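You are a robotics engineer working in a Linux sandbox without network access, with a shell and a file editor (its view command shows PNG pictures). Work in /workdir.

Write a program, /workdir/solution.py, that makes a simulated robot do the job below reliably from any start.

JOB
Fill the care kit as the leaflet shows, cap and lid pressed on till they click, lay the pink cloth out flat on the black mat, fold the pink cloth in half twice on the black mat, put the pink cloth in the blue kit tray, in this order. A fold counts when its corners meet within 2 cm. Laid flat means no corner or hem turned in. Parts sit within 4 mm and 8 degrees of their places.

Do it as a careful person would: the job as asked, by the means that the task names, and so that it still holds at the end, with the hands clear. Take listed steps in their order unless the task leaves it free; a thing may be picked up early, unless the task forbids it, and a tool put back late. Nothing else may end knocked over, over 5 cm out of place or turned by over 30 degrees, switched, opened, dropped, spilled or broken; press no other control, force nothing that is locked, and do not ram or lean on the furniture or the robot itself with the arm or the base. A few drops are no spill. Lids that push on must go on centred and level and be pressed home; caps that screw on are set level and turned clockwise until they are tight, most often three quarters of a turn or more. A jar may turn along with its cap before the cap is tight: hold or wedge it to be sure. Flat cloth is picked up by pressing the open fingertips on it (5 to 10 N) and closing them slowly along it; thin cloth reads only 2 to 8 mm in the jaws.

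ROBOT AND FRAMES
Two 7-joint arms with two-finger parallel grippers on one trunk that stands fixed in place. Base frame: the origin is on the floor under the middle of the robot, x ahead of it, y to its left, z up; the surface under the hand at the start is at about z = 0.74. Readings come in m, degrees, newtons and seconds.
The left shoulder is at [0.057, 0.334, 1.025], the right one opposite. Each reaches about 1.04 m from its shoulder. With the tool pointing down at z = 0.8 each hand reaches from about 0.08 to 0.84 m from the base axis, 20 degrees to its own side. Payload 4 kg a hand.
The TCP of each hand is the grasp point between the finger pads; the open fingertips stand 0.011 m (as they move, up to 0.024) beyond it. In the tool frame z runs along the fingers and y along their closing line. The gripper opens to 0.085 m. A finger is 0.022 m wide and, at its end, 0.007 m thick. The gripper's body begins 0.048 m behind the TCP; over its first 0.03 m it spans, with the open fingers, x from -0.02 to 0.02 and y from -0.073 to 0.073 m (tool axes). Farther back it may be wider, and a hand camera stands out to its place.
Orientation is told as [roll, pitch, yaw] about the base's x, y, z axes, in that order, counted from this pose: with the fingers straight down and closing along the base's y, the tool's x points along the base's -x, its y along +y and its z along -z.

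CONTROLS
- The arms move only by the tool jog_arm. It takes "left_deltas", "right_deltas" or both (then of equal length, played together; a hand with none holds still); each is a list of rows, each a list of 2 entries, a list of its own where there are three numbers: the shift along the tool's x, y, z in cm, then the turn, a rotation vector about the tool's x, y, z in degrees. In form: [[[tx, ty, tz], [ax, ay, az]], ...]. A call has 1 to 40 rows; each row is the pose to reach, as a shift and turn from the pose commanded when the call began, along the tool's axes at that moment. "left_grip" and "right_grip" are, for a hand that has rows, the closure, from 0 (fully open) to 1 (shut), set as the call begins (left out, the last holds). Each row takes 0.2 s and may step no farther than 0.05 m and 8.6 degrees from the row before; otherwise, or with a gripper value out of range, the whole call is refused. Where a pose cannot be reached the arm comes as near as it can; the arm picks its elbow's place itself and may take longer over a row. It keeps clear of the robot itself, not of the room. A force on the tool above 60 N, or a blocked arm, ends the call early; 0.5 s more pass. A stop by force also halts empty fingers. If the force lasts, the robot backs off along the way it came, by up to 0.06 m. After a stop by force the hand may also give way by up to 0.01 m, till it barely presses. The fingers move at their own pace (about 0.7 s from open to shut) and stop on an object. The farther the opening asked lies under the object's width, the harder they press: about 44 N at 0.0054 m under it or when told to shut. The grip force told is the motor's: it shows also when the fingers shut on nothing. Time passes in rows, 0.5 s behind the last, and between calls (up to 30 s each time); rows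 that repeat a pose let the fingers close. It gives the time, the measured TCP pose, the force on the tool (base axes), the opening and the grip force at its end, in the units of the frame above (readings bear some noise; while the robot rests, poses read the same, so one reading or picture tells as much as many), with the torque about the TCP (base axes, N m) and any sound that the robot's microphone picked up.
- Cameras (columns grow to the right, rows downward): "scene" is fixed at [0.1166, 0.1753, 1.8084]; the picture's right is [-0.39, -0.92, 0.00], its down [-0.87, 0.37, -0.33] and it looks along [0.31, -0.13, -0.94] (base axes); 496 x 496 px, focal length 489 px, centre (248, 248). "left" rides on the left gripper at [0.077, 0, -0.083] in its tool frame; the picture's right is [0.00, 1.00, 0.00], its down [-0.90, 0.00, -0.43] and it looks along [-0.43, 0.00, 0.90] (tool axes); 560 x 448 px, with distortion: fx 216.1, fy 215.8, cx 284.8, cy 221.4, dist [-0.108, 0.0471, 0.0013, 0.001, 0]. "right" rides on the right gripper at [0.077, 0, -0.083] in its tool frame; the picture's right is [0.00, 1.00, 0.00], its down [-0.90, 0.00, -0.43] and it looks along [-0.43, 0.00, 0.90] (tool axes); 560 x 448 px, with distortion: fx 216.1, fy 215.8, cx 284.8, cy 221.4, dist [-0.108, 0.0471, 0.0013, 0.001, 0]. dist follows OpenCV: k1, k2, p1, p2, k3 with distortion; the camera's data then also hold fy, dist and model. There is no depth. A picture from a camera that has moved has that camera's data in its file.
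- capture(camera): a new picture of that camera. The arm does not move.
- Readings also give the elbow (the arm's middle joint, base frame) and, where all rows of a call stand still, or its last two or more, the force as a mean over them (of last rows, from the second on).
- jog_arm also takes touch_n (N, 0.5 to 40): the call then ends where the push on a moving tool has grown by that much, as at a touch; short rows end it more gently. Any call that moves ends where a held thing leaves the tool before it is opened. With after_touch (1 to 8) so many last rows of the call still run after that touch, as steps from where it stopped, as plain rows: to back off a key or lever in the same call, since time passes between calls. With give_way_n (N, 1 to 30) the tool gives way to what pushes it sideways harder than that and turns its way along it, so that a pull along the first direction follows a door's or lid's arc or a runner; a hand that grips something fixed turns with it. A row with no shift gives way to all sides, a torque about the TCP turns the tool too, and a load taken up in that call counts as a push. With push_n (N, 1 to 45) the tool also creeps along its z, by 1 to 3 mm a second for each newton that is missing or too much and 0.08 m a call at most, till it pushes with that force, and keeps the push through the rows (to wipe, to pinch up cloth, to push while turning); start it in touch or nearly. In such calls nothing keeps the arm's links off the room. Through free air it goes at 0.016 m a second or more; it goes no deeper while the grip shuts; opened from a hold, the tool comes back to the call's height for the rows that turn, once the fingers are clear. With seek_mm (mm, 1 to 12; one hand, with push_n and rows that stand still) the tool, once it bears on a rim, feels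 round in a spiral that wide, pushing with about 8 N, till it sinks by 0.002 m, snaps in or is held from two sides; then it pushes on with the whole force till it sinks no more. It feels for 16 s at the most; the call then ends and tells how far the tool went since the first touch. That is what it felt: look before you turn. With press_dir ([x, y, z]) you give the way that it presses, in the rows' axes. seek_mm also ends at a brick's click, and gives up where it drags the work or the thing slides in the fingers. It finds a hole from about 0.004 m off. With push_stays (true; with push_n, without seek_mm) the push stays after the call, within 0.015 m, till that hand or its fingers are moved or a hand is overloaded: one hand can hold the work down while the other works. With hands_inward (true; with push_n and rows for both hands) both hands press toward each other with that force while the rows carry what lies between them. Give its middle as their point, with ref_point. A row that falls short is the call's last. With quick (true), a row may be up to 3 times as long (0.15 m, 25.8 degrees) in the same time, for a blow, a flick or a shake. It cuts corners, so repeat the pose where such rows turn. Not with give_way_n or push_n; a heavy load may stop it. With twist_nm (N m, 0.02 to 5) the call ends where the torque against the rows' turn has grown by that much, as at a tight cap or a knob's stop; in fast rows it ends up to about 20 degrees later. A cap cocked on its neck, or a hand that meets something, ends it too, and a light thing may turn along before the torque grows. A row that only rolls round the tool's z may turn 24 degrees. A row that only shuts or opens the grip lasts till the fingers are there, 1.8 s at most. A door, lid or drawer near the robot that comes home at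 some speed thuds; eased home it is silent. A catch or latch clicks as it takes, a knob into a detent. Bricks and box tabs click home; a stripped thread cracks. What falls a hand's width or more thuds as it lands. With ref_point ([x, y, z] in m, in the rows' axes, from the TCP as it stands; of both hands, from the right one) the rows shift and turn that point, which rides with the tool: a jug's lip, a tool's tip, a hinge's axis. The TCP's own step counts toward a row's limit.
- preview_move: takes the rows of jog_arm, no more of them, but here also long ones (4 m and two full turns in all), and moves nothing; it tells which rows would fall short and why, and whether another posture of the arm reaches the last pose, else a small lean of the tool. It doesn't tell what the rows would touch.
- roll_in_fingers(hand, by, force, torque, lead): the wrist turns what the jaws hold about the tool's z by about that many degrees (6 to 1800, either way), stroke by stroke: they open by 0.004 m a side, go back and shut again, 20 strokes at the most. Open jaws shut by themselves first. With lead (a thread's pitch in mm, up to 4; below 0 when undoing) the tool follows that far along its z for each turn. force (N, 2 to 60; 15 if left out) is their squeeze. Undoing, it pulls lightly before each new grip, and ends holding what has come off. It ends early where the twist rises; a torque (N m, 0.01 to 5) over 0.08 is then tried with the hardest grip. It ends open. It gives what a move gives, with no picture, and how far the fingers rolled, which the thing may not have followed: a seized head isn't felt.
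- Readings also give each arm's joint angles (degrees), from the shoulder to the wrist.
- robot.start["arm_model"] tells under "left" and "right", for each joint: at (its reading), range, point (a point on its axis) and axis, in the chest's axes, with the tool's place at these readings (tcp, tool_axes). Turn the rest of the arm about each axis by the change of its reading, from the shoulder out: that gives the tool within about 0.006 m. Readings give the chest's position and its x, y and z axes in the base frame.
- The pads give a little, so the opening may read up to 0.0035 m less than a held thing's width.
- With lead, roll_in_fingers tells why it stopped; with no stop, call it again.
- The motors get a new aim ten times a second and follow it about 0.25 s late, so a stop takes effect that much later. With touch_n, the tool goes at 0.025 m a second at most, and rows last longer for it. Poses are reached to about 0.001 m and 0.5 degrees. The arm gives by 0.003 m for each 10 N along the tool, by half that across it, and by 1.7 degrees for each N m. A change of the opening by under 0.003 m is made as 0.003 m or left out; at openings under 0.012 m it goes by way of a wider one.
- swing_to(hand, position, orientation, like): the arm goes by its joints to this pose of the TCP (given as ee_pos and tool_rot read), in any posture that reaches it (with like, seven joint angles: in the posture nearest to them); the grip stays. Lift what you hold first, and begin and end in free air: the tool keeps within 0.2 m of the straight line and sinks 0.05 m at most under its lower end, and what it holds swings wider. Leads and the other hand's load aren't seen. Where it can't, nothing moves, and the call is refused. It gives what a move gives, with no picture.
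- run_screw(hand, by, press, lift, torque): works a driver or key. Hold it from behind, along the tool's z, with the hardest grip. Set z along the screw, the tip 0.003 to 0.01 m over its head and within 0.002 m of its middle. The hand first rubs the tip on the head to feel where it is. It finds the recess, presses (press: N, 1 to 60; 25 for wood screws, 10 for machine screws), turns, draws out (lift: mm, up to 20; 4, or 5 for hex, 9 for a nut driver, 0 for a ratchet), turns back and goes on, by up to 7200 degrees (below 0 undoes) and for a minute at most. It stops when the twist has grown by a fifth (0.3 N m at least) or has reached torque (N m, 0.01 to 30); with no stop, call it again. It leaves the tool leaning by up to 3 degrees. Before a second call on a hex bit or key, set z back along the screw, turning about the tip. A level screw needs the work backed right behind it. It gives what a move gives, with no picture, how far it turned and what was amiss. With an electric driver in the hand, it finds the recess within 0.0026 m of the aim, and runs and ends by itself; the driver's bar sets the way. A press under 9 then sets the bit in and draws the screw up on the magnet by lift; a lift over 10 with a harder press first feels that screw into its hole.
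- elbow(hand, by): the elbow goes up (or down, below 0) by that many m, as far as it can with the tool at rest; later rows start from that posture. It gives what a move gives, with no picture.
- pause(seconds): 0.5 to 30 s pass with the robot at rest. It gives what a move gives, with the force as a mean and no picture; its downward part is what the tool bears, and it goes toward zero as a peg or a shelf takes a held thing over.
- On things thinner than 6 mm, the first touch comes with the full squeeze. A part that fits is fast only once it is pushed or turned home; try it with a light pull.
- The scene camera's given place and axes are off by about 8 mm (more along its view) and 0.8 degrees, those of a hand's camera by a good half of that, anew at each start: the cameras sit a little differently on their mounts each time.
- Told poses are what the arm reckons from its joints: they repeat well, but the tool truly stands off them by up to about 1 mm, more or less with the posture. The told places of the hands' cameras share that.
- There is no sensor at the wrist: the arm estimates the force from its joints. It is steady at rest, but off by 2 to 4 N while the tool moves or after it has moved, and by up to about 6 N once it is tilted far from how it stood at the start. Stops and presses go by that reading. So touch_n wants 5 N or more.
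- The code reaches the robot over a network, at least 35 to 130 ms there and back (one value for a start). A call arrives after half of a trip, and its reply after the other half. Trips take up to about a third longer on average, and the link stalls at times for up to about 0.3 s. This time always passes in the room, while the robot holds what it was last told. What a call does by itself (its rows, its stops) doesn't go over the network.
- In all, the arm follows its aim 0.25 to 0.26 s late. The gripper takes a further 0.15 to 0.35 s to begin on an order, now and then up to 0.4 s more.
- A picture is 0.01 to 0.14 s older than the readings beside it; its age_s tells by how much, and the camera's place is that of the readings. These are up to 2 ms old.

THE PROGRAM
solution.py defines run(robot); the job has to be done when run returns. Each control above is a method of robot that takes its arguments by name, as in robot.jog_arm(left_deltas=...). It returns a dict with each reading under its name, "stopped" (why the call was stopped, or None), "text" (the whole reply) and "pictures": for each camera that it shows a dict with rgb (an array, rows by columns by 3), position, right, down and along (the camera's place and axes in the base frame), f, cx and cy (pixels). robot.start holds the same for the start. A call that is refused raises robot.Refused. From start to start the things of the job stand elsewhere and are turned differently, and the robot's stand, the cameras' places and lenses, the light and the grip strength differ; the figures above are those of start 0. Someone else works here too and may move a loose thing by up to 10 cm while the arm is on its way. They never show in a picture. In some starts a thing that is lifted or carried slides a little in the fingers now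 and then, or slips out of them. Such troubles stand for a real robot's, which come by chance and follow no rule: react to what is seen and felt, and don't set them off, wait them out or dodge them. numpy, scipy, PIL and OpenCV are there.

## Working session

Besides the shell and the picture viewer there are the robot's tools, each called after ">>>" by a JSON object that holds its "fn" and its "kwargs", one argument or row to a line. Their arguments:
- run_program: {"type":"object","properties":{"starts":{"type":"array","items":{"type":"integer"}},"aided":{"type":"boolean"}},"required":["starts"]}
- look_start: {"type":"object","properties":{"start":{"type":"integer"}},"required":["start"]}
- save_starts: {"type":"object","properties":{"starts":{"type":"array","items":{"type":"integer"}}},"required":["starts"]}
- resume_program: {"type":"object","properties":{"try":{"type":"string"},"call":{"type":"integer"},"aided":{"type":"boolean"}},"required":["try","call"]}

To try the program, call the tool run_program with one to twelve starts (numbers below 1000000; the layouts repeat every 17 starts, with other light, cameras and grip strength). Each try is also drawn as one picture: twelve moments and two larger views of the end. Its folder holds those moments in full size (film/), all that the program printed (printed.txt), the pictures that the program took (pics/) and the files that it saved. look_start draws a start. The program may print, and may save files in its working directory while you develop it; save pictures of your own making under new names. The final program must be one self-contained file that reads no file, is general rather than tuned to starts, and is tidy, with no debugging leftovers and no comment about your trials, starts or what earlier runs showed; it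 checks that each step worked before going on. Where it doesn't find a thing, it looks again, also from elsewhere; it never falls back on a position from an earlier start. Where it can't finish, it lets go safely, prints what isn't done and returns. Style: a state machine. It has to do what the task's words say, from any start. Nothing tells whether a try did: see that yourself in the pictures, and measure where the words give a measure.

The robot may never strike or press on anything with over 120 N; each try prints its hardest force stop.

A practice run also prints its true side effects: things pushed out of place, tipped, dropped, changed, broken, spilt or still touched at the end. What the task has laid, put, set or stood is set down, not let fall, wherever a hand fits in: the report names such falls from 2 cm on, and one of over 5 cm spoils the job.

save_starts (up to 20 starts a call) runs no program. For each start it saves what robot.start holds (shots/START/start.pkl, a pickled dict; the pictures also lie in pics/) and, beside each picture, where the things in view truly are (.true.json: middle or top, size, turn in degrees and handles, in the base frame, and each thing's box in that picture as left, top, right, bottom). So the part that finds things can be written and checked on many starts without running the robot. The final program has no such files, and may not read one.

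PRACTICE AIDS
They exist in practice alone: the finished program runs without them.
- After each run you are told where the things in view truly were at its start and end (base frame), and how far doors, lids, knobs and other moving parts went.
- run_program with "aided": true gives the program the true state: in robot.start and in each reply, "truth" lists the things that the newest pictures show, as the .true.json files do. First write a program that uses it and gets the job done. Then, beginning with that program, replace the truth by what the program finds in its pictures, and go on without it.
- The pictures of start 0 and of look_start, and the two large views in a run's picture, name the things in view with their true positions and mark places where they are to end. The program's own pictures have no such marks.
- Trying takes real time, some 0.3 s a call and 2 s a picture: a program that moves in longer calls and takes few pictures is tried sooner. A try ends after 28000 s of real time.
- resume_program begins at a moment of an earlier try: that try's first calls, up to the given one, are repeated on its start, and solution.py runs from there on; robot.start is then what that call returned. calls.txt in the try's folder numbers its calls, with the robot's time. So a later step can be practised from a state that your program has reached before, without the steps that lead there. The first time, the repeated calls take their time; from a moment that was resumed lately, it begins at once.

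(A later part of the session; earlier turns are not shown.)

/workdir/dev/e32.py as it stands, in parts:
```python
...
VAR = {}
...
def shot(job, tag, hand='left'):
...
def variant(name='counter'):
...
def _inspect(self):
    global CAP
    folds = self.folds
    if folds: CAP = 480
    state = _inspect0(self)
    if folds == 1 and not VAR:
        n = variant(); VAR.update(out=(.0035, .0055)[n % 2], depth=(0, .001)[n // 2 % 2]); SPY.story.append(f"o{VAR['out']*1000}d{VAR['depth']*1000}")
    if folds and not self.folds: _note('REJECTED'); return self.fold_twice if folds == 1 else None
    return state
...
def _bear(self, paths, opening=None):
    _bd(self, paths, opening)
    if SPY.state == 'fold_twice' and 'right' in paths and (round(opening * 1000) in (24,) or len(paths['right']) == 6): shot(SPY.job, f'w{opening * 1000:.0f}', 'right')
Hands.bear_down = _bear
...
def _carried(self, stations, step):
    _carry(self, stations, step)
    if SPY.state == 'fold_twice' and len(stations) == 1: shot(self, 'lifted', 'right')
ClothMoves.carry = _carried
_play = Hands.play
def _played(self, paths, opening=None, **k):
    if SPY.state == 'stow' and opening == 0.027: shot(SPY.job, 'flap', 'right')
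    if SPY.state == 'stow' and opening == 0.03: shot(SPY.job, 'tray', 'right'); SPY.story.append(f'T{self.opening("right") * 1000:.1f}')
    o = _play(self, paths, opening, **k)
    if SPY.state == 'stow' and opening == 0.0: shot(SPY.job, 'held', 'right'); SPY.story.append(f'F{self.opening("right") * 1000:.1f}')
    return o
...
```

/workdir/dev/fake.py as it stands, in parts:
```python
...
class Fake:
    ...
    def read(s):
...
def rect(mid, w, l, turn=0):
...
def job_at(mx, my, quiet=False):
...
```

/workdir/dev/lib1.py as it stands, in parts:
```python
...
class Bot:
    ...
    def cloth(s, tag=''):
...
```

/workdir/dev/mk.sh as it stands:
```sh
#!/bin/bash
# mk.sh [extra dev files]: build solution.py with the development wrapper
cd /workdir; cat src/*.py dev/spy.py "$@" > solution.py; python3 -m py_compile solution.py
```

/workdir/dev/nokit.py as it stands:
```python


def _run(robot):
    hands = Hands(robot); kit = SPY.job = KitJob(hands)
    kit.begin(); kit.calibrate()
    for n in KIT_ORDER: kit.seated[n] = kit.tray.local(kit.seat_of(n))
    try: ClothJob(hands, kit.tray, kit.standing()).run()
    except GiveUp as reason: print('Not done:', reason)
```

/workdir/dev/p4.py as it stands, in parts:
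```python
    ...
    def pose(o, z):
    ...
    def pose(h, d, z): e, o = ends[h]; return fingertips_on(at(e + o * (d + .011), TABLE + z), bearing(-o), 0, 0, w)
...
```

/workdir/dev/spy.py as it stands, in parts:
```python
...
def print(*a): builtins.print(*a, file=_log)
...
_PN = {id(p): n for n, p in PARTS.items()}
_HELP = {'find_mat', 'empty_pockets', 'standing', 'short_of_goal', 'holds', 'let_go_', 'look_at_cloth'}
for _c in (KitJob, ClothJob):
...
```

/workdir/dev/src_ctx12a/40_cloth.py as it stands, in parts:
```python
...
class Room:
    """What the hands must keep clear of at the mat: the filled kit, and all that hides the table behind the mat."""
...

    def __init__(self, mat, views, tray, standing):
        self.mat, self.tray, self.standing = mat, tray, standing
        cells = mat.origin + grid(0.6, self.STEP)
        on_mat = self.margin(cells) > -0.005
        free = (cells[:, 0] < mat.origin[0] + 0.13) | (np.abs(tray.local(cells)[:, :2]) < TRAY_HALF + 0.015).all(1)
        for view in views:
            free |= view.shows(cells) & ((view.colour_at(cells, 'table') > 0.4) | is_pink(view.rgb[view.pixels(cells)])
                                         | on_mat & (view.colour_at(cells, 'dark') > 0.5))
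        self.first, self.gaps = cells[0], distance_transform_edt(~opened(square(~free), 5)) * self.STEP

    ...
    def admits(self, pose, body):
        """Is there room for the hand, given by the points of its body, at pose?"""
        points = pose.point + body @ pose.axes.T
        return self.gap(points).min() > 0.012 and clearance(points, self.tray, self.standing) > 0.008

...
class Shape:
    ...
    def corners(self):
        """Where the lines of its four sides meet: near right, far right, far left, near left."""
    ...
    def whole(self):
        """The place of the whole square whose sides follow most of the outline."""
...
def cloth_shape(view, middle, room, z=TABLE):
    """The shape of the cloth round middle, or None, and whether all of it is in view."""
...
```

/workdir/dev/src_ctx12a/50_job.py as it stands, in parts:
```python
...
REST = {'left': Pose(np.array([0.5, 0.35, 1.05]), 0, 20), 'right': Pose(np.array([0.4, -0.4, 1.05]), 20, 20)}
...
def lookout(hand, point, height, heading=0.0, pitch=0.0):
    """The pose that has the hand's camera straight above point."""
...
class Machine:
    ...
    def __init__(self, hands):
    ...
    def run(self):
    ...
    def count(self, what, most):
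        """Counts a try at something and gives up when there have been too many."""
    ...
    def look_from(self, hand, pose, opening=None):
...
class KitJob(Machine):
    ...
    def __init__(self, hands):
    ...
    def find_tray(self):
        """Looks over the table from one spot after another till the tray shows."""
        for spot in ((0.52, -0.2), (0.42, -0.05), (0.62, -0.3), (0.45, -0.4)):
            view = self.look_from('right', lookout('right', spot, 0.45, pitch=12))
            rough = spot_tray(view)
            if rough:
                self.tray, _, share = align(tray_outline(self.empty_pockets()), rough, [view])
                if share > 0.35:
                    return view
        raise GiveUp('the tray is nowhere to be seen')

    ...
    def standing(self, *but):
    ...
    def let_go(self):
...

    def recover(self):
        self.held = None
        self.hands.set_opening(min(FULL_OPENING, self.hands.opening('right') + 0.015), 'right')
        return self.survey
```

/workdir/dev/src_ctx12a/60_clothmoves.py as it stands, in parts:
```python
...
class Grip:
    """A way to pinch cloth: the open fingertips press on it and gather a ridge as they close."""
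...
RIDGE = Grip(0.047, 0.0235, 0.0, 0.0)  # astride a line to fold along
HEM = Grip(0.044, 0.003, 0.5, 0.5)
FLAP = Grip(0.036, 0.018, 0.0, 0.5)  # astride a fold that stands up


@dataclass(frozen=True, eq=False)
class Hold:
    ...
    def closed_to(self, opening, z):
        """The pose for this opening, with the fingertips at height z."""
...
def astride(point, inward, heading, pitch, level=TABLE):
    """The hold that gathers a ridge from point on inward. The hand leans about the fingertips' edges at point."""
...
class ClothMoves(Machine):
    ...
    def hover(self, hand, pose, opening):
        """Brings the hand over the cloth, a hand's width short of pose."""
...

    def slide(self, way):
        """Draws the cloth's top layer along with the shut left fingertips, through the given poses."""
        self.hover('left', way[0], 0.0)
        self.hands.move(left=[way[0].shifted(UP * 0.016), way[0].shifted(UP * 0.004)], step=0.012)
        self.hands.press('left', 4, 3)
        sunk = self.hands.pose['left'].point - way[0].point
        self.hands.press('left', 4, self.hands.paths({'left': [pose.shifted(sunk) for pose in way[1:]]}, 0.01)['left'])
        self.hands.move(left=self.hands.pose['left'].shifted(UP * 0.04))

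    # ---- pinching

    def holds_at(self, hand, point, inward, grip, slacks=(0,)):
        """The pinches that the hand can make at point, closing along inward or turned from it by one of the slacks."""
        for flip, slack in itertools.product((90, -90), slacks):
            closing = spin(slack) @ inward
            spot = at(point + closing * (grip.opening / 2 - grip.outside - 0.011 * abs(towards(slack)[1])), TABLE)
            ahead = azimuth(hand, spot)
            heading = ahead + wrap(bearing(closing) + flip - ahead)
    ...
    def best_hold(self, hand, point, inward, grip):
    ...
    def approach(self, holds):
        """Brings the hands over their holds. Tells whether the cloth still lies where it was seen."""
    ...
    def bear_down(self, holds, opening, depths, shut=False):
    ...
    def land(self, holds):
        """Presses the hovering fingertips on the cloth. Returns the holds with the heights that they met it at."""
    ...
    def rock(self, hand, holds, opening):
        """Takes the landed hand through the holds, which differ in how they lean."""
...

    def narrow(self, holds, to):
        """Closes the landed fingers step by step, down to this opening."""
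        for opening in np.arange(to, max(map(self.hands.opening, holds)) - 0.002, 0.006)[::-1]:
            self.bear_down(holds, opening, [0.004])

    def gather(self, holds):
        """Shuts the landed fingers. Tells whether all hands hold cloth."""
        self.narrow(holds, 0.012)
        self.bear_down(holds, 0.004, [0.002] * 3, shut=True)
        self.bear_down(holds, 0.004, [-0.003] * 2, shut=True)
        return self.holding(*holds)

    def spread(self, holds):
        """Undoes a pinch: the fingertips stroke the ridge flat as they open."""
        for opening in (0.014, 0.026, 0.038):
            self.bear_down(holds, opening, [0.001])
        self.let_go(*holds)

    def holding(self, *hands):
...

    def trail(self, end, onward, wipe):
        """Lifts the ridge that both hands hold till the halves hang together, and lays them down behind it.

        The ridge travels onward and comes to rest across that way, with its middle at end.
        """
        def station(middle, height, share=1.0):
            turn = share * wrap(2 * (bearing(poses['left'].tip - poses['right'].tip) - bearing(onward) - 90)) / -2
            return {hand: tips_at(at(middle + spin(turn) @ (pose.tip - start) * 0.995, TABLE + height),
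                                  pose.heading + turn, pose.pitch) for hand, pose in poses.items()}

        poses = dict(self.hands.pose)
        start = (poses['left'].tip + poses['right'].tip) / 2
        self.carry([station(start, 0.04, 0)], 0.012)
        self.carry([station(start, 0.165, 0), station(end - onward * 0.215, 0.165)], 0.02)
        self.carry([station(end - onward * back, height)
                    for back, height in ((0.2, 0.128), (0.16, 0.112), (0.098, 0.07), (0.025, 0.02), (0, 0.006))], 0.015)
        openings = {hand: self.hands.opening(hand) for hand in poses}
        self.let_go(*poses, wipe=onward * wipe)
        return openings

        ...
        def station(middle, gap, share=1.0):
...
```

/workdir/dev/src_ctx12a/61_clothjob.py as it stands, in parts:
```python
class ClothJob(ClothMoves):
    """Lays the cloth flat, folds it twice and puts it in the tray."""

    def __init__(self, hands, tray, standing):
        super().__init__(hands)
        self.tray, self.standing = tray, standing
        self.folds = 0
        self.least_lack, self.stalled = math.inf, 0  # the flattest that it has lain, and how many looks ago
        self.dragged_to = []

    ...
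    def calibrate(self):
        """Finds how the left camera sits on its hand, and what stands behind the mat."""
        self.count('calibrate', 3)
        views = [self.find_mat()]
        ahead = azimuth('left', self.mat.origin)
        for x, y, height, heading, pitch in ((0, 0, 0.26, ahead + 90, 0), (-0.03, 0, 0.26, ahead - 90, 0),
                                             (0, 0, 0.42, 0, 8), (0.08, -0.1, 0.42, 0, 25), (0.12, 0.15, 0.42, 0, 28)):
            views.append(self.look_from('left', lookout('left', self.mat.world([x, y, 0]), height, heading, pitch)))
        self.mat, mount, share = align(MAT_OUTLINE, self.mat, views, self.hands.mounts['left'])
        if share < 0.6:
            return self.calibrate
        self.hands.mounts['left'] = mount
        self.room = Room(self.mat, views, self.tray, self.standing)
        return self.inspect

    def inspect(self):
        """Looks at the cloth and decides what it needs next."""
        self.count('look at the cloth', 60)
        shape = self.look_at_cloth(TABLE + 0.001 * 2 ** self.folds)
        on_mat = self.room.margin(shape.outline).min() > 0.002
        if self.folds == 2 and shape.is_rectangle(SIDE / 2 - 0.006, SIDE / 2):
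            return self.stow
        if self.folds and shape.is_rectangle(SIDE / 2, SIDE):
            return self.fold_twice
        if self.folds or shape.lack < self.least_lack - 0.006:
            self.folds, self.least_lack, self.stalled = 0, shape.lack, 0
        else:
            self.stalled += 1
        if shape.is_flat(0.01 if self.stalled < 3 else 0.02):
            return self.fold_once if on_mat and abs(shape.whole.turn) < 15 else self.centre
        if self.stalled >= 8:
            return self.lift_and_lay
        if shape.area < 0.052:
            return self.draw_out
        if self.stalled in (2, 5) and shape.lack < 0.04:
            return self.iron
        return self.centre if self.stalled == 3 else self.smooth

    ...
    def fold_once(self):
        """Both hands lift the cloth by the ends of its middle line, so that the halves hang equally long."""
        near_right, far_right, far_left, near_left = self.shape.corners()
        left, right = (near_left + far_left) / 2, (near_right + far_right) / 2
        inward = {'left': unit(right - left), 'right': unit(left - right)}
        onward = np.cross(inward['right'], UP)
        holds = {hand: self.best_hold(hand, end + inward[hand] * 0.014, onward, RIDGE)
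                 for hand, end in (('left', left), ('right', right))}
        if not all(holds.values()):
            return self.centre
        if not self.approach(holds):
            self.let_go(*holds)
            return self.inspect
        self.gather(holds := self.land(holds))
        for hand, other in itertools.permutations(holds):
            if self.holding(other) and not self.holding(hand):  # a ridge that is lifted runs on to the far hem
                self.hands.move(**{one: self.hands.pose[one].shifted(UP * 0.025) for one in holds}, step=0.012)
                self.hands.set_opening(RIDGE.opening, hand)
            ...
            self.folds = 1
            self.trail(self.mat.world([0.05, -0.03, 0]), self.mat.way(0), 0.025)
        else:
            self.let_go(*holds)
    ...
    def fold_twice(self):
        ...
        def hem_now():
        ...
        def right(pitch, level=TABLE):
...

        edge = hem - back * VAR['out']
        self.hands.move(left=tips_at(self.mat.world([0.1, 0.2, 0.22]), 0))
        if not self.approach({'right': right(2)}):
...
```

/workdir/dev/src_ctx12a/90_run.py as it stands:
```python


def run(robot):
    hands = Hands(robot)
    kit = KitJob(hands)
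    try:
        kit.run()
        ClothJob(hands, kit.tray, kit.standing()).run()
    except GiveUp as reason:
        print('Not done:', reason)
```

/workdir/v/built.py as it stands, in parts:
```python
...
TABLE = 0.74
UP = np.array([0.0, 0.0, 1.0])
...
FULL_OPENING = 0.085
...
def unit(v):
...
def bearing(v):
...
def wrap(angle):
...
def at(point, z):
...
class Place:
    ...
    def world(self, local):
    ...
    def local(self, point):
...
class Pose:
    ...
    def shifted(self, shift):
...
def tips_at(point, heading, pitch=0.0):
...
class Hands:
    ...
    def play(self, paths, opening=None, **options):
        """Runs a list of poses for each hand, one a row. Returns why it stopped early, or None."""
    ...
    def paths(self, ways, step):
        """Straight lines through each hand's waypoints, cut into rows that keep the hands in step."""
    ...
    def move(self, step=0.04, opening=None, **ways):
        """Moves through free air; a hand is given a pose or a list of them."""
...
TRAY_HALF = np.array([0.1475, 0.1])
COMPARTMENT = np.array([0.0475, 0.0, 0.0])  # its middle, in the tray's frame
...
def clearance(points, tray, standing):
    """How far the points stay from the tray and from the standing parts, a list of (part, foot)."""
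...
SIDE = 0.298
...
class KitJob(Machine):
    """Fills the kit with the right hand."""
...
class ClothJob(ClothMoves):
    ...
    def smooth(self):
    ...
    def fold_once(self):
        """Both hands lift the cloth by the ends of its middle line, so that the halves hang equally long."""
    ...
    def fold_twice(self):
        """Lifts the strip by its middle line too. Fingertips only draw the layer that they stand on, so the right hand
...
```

```bash
cd /workdir; python3 - <<'E'
import re
def sub(f,a,b,n=1):
    s=open(f).read(); assert s.count(a)>=1,(f,a); open(f,'w').write(s.replace(a,b,n))
def between(f,a,b,new):
    s=open(f).read(); i=s.index(a); j=s.index(b,i); open(f,'w').write(s[:i]+new+s[j:])
C='src/40_cloth.py'; M='src/60_clothmoves.py'; J='src/61_clothjob.py'
sub(C,'''    def __init__(self, mat, views, tray, standing):
        self.mat, self.tray, self.standing = mat, tray, standing
''','''    def __init__(self, mat, views, kit):
        self.mat, self.kit = mat, kit
''')
sub(C,'(np.abs(tray.local(cells)[:, :2]) < TRAY_HALF + 0.015)','(np.abs(kit.tray.local(cells)[:, :2]) < TRAY_HALF + 0.015)')
sub(C,'clearance(points, self.tray, self.standing) > 0.008','clearance(points, self.kit.tray, self.kit.standing()) > 0.008')
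between(M,'    def slide(self, way):','    # ---- pinching','''    def slide(self, way):
        """Draws the cloth's top layer along with the shut left fingertips, through the given poses."""
        self.hover('left', way[0], 0.0)
        self.hands.move(left=way[0].shifted(UP * 0.014), step=0.02)
        landing = [way[0].shifted(UP * z) for z in (0.007, 0.002)]
        self.hands.bear_down(self.hands.paths({'left': landing + [pose.shifted(-UP * 0.0012) for pose in way[:1] + way + way[-1:]]}, 0.01))
        self.hands.move(left=way[-1].shifted(UP * 0.04))

''')
between(M,'    def narrow(self, holds, to):','    def spread(','''    def gather(self, holds):
        """Shuts the landed fingers step by step. Tells whether all hands hold cloth."""
        for opening in np.arange(0.012, max(map(self.hands.opening, holds)) - 0.002, 0.006)[::-1]:
            self.bear_down(holds, opening, [0.004])
        self.bear_down(holds, 0.004, [0.002] * 3, shut=True)
        self.bear_down(holds, 0.004, [-0.003] * 2, shut=True)
        return self.holding(*holds)

''')
sub(M,'def trail(self, end, onward, wipe):','def trail(self, end, onward, run, wipe):')
sub(M,'''        The ridge travels onward and comes to rest across that way, with its middle at end.
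''','''        On its way down the ridge travels onward by run, which unrolls corners that meet the mat the wrong way round.
        It comes to rest across that way, with its middle at end.
''')
sub(M,'station(end - onward * 0.215, 0.165)]','station(end - onward * run, 0.165)]')
sub(M,'''[station(end - onward * back, height)
                    for back, height in ((0.2, 0.128), (0.16, 0.112), (0.098, 0.07), (0.025, 0.02), (0, 0.006))]''','''[station(end - onward * run * left, height)
                    for left, height in ((0.93, 0.128), (0.74, 0.112), (0.45, 0.07), (0.115, 0.02), (0, 0.006))]''')
sub(J,'''    def __init__(self, hands, tray, standing):
        super().__init__(hands)
        self.tray, self.standing = tray, standing
''','''    def __init__(self, hands, kit):
        super().__init__(hands)
        self.kit = kit
''')
sub(J,'Room(self.mat, views, self.tray, self.standing)','Room(self.mat, views, self.kit)')
sub(J,'if on_mat and abs(shape.whole.turn) < 15 else','if on_mat else')
sub(J,'self.mat.way(0), 0.025)','self.mat.way(0), 0.215, 0.025)')
between(J,'''        edge = hem - back * VAR['out']
        self.hands.move(left=tips_at''','    def recover(self):','''        edge = hem - back * 0.005
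        self.hands.move(left=tips_at(self.mat.world([0.1, 0.2, 0.22]), 0))
        if not self.approach({'right': right(2)}):
            self.let_go('right')
            return self.inspect
        hem = hem_now()
        edge = hem - back * 0.005
        level = self.land({'right': right(2)})['right'].level
        self.bear_down({'right': right(2, level)}, RIDGE.opening, [0.0005])
        for _ in range(6):  # the lower layer may slide along for a while
            if (edge - hem) @ back < 0.0025:
                edge = hem + back * 0.0037
                self.bear_down({'right': right(2, level)}, RIDGE.opening, [0.0005] * 3)
                hem = hem_now()
        level -= 0.0012
        self.rock('right', [right(pitch, level) for pitch in np.linspace(2, -28, 6)], RIDGE.opening)
        left = astride(spine - back * VAR['inside'], -back, bearing(back), -4)
        self.hover('left', left.pose, RIDGE.opening)
        holds = {**self.land({'left': left}), 'right': right(-28, level)}
        self.gather(holds)
        for _ in range(2):
            if self.holding('left') and self.hands.opening('right') < TWO_LAYERS:
                self.hands.play({'right': [holds['right'].closed_to(0.02, TABLE + z) for z in (0.008, 0.012)]}, RIDGE.opening)
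                hem = hem_now()
                edge = hem + back * 0.0035
                self.gather(self.land({'right': right(-28)}))
        if self.holding('left') and self.hands.opening('right') >= TWO_LAYERS:
            self.folds = 2
            self.trail(self.mat.world([0.0, -0.125, 0]), self.mat.way(-90), 0.28, 0.0)
        else:
            self.spread(holds)
        return self.inspect

    # ---- putting it in the tray

    def stow(self):
        """Draws the folded cloth by its last fold over the tray's rim, so that its layers never hang free."""
        self.count('put the cloth in the tray', 6)
        near_right, far_right, *_ = self.shape.corners()
        along = unit(far_right - near_right)
        inward = np.cross(UP, along)
        self.hands.move(left=REST['left'])
        self.kit.find_tray()
        tray = self.kit.tray
        hold = self.best_hold('right', self.shape.hem(-inward, (near_right + far_right) / 2), inward, FLAP)
        self.approach({'right': hold})
        self.hands.move(right=[hold.closed_to(FLAP.opening, TABLE + z) for z in (0.02, 0.005)], step=0.012)
        for opening in (0.027, 0.018, 0.012, 0.004):
            self.hands.play({'right': [hold.closed_to(opening, TABLE + 0.005)] * 2}, opening if opening > 0.01 else 0.0)
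        start = self.hands.pose['right'].tip
        heading = hold.pose.heading + wrap(tray.turn - bearing(along))
        way = [at(start - inward * 0.005, TABLE + 0.03)] + [
            tray.world(COMPARTMENT + [0, y, z]) for y, z in ((0.144, 0.075), (-0.006, 0.075), (-0.041, 0.04), (-0.066, 0.011))]
        self.hands.move(right=[tips_at(point, heading) for point in way], step=0.015)
        self.let_go('right')
        return self.check_stowed

    def check_stowed(self):
        spot = self.kit.tray.world(COMPARTMENT)
        view = self.look_from('left', lookout('left', spot + [0, 0.05, 0], 0.36, pitch=8), FULL_OPENING)
        cloth_shape(view, spot, self.room, TABLE + 0.01)

''')
sub(M,'''FLAP = Grip(0.036, 0.018, 0.0, 0.5)  # astride a fold that stands up
''','''FLAP = Grip(0.036, 0.018, 0.0, 0.5)  # astride a fold that stands up
TWO_LAYERS = 0.00255  # a ridge of one layer reads less in the jaws
''')
sub('src/90_run.py','ClothJob(hands, kit.tray, kit.standing()).run()','ClothJob(hands, kit).run()')
sub('dev/nokit.py','ClothJob(hands, kit.tray, kit.standing()).run()','ClothJob(hands, kit).run()')
sub('src/50_job.py','''        for spot in ((0.52, -0.2), (0.42, -0.05), (0.62, -0.3), (0.45, -0.4)):
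''','''        for spot in (self.tray.origin if self.tray else (0.52, -0.2), (0.42, -0.05), (0.62, -0.3), (0.45, -0.4)):
''')
s=open('dev/e32.py').read()
s=s.replace('''n = variant(); VAR.update(out=(.0035, .0055)[n % 2], depth=(0, .001)[n // 2 % 2]); SPY.story.append(f"o{VAR['out']*1000}d{VAR['depth']*1000}")''','''n = variant(); VAR.update(inside=(.002, .009)[n % 2]); SPY.story.append(f"in{VAR['inside']*1000}")''')
s=s.replace('len(paths[\'right\']) == 6','len(paths[\'right\']) == 7').replace("(round(opening * 1000) in (24,) or len(paths['right']) == 7)","len(paths['right']) == 7")
s=s.replace("    if SPY.state == 'fold_twice' and len(stations) == 1: shot(self, 'lifted', 'right')","    if SPY.state == 'fold_twice' and len(stations) == 1: shot(self, 'lifted', 'right')\n    if SPY.state == 'fold_twice' and len(stations) == 2: shot(self, 'hangl', 'left'); shot(self, 'hangr', 'right')")
s=s.replace("    if SPY.state == 'stow' and opening == 0.027: shot(SPY.job, 'flap', 'right')\n","").replace("shot(SPY.job, 'tray', 'right'); ","").replace("shot(SPY.job, 'held', 'right'); ","")
open('dev/e33.py','w').write(s)
sub('dev/spy.py',"_HELP = {'find_mat',","_HELP = {'find_mat', 'find_tray',")
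E
cat dev/fake.py | head -60; cat /tmp/t2.py
```

```text
"""Dry run of the cloth moves on a robot that just follows."""
exec(open('/workdir/dev/off.py').read())
class Fake:
    class Refused(Exception): pass
    def __init__(s, quiet=False):
        s.P = {'left': REST['left'], 'right': REST['right']}; s.A = {h: (p.point, p.axes) for h, p in s.P.items()}; s.w = dict(left=.085, right=.085); s.start = s.read(); s.quiet = quiet; s.shut = .0035
        s.pic = pickle.load(open(sorted(glob.glob('/workdir/runs/079_start9/cap_*.pkl'))[-1], 'rb'))[0]
    def read(s):
        o = dict(stopped=None, text='', time_s=0)
        for h, (p, A) in s.A.items():
            r, pi, hd = Rotation.from_matrix(A * [1, -1, -1]).as_euler('xyz', degrees=True)
            o.update({h + '_ee_pos': p.tolist(), h + '_tool_rot': [-r, -pi, wrap(hd + 180)], h + '_gripper_width': s.w[h], h + '_force': [0, 0, 0], h + '_gripper_force': 0})
        return o
    def jog_arm(s, **k):
        t = []
        for h in s.A:
            if h + '_deltas' in k:
                p0, A0 = p, A = s.A[h]; assert 1 <= len(k[h + '_deltas']) <= 40
                for sh, rot in k[h + '_deltas']:
                    q, B = p0 + A0 @ sh / 100, A0 @ Rotation.from_rotvec(rot, degrees=True).as_matrix()
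                    assert norm(q - p) <= .05 and Rotation.from_matrix(A.T @ B).magnitude() <= math.radians(8.6), 'row too long'
                    p, A = q, B
                s.A[h] = p, A
                if h + '_grip' in k: s.w[h] = max(s.shut, .085 * (1 - k[h + '_grip']))
                r, pi, hd = Rotation.from_matrix(A * [1, -1, -1]).as_euler('xyz', degrees=True)
                t.append(f"{h[0]} n{len(k[h + '_deltas'])} tip{np.rint((p + A[:, 2] * tip_length(s.w[h]) - UP * TABLE) * 1000).astype(int).tolist()} {round(hd)},{round(-pi)},{round(r)} w{s.w[h] * 1000:.0f}")
        if not s.quiet: print('  ', ' | '.join(t), {a: b for a, b in k.items() if a in ('touch_n', 'push_n')} or '')
        return s.read()
    def swing_to(s, hand, position, orientation, like):
        p = Pose(np.array(position), orientation[2] + 180, orientation[1], -orientation[0]); s.A[hand] = p.point, p.axes; return s.read()
    def capture(s, camera): return dict(pictures={camera: s.pic})
    def pause(s, seconds): return s.read()
def rect(mid, w, l, turn=0):
    c = np.array([[-w, -l, 0], [w, -l, 0], [w, l, 0], [-w, l, 0], [-w, -l, 0]]) / 2
    return Shape(Place(at(mid, TABLE), turn).world(np.vstack([np.linspace(a, b, int(norm(a - b) * 1000), endpoint=False) for a, b in zip(c, c[1:])])))
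def job_at(mx, my, quiet=False):
    hands = Hands(Fake(quiet)); kit = KitJob(hands); kit.tray = Place(np.array([mx - .007, my - .34, TABLE]))
    for n in KIT_ORDER: kit.seated[n] = kit.tray.local(kit.seat_of(n))
    job = ClothJob(hands, kit.tray, kit.standing()); job.mat = Place(np.array([mx, my, TABLE])); job.room = Room(job.mat, [], job.tray, job.standing)
    job.room.gaps = np.maximum(mx + 0.18 - square(job.mat.origin + grid(0.6, Room.STEP))[..., 0], 0)
    return job
Shape.lies_in = lambda s, v: True
exec(open('/workdir/dev/fake.py').read())
VAR = dict(out=.005, depth=0)
def hem_shift(*a): return 0.
job = job_at(.582, .18, True)
job.shape = rect(job.mat.origin, SIDE, SIDE); job.fold_once()
job.shape = rect(job.mat.world([-.04, -.03, 0]), SIDE / 2, SIDE); job.fold_twice()
job.shape = rect(job.mat.world([.01, -.05, 0]), SIDE / 2, SIDE / 2); job.stow(); print('ok')
```

```bash
cd /workdir; sed -i 's/ClothJob(hands, kit.tray, kit.standing())/ClothJob(hands, kit)/; s/Room(job.mat, \[\], job.tray, job.standing)/Room(job.mat, [], kit)/' dev/fake.py dev/res.py; cat > /tmp/t2.py <<'E'
exec(open('/workdir/dev/fake.py').read())
VAR = dict(inside=.002)
def hem_shift(*a): return 0.
KitJob.find_tray = lambda s: None
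for shut in (.0035, .002):
  job = job_at(.582, .28, True); job.hands.robot.shut = shut
  job.shape = rect(job.mat.origin, SIDE, SIDE); job.smooth(); job.fold_once()
  job.shape = rect(job.mat.world([-.04, -.03, 0]), SIDE / 2, SIDE); job.fold_twice()
  job.shape = rect(job.mat.world([.01, -.05, 0]), SIDE / 2, SIDE / 2); job.stow(); print('ok')
E
python3 /tmp/t2.py && dev/mk.sh dev/nokit.py dev/e33.py
```

```text
ok
ok
```

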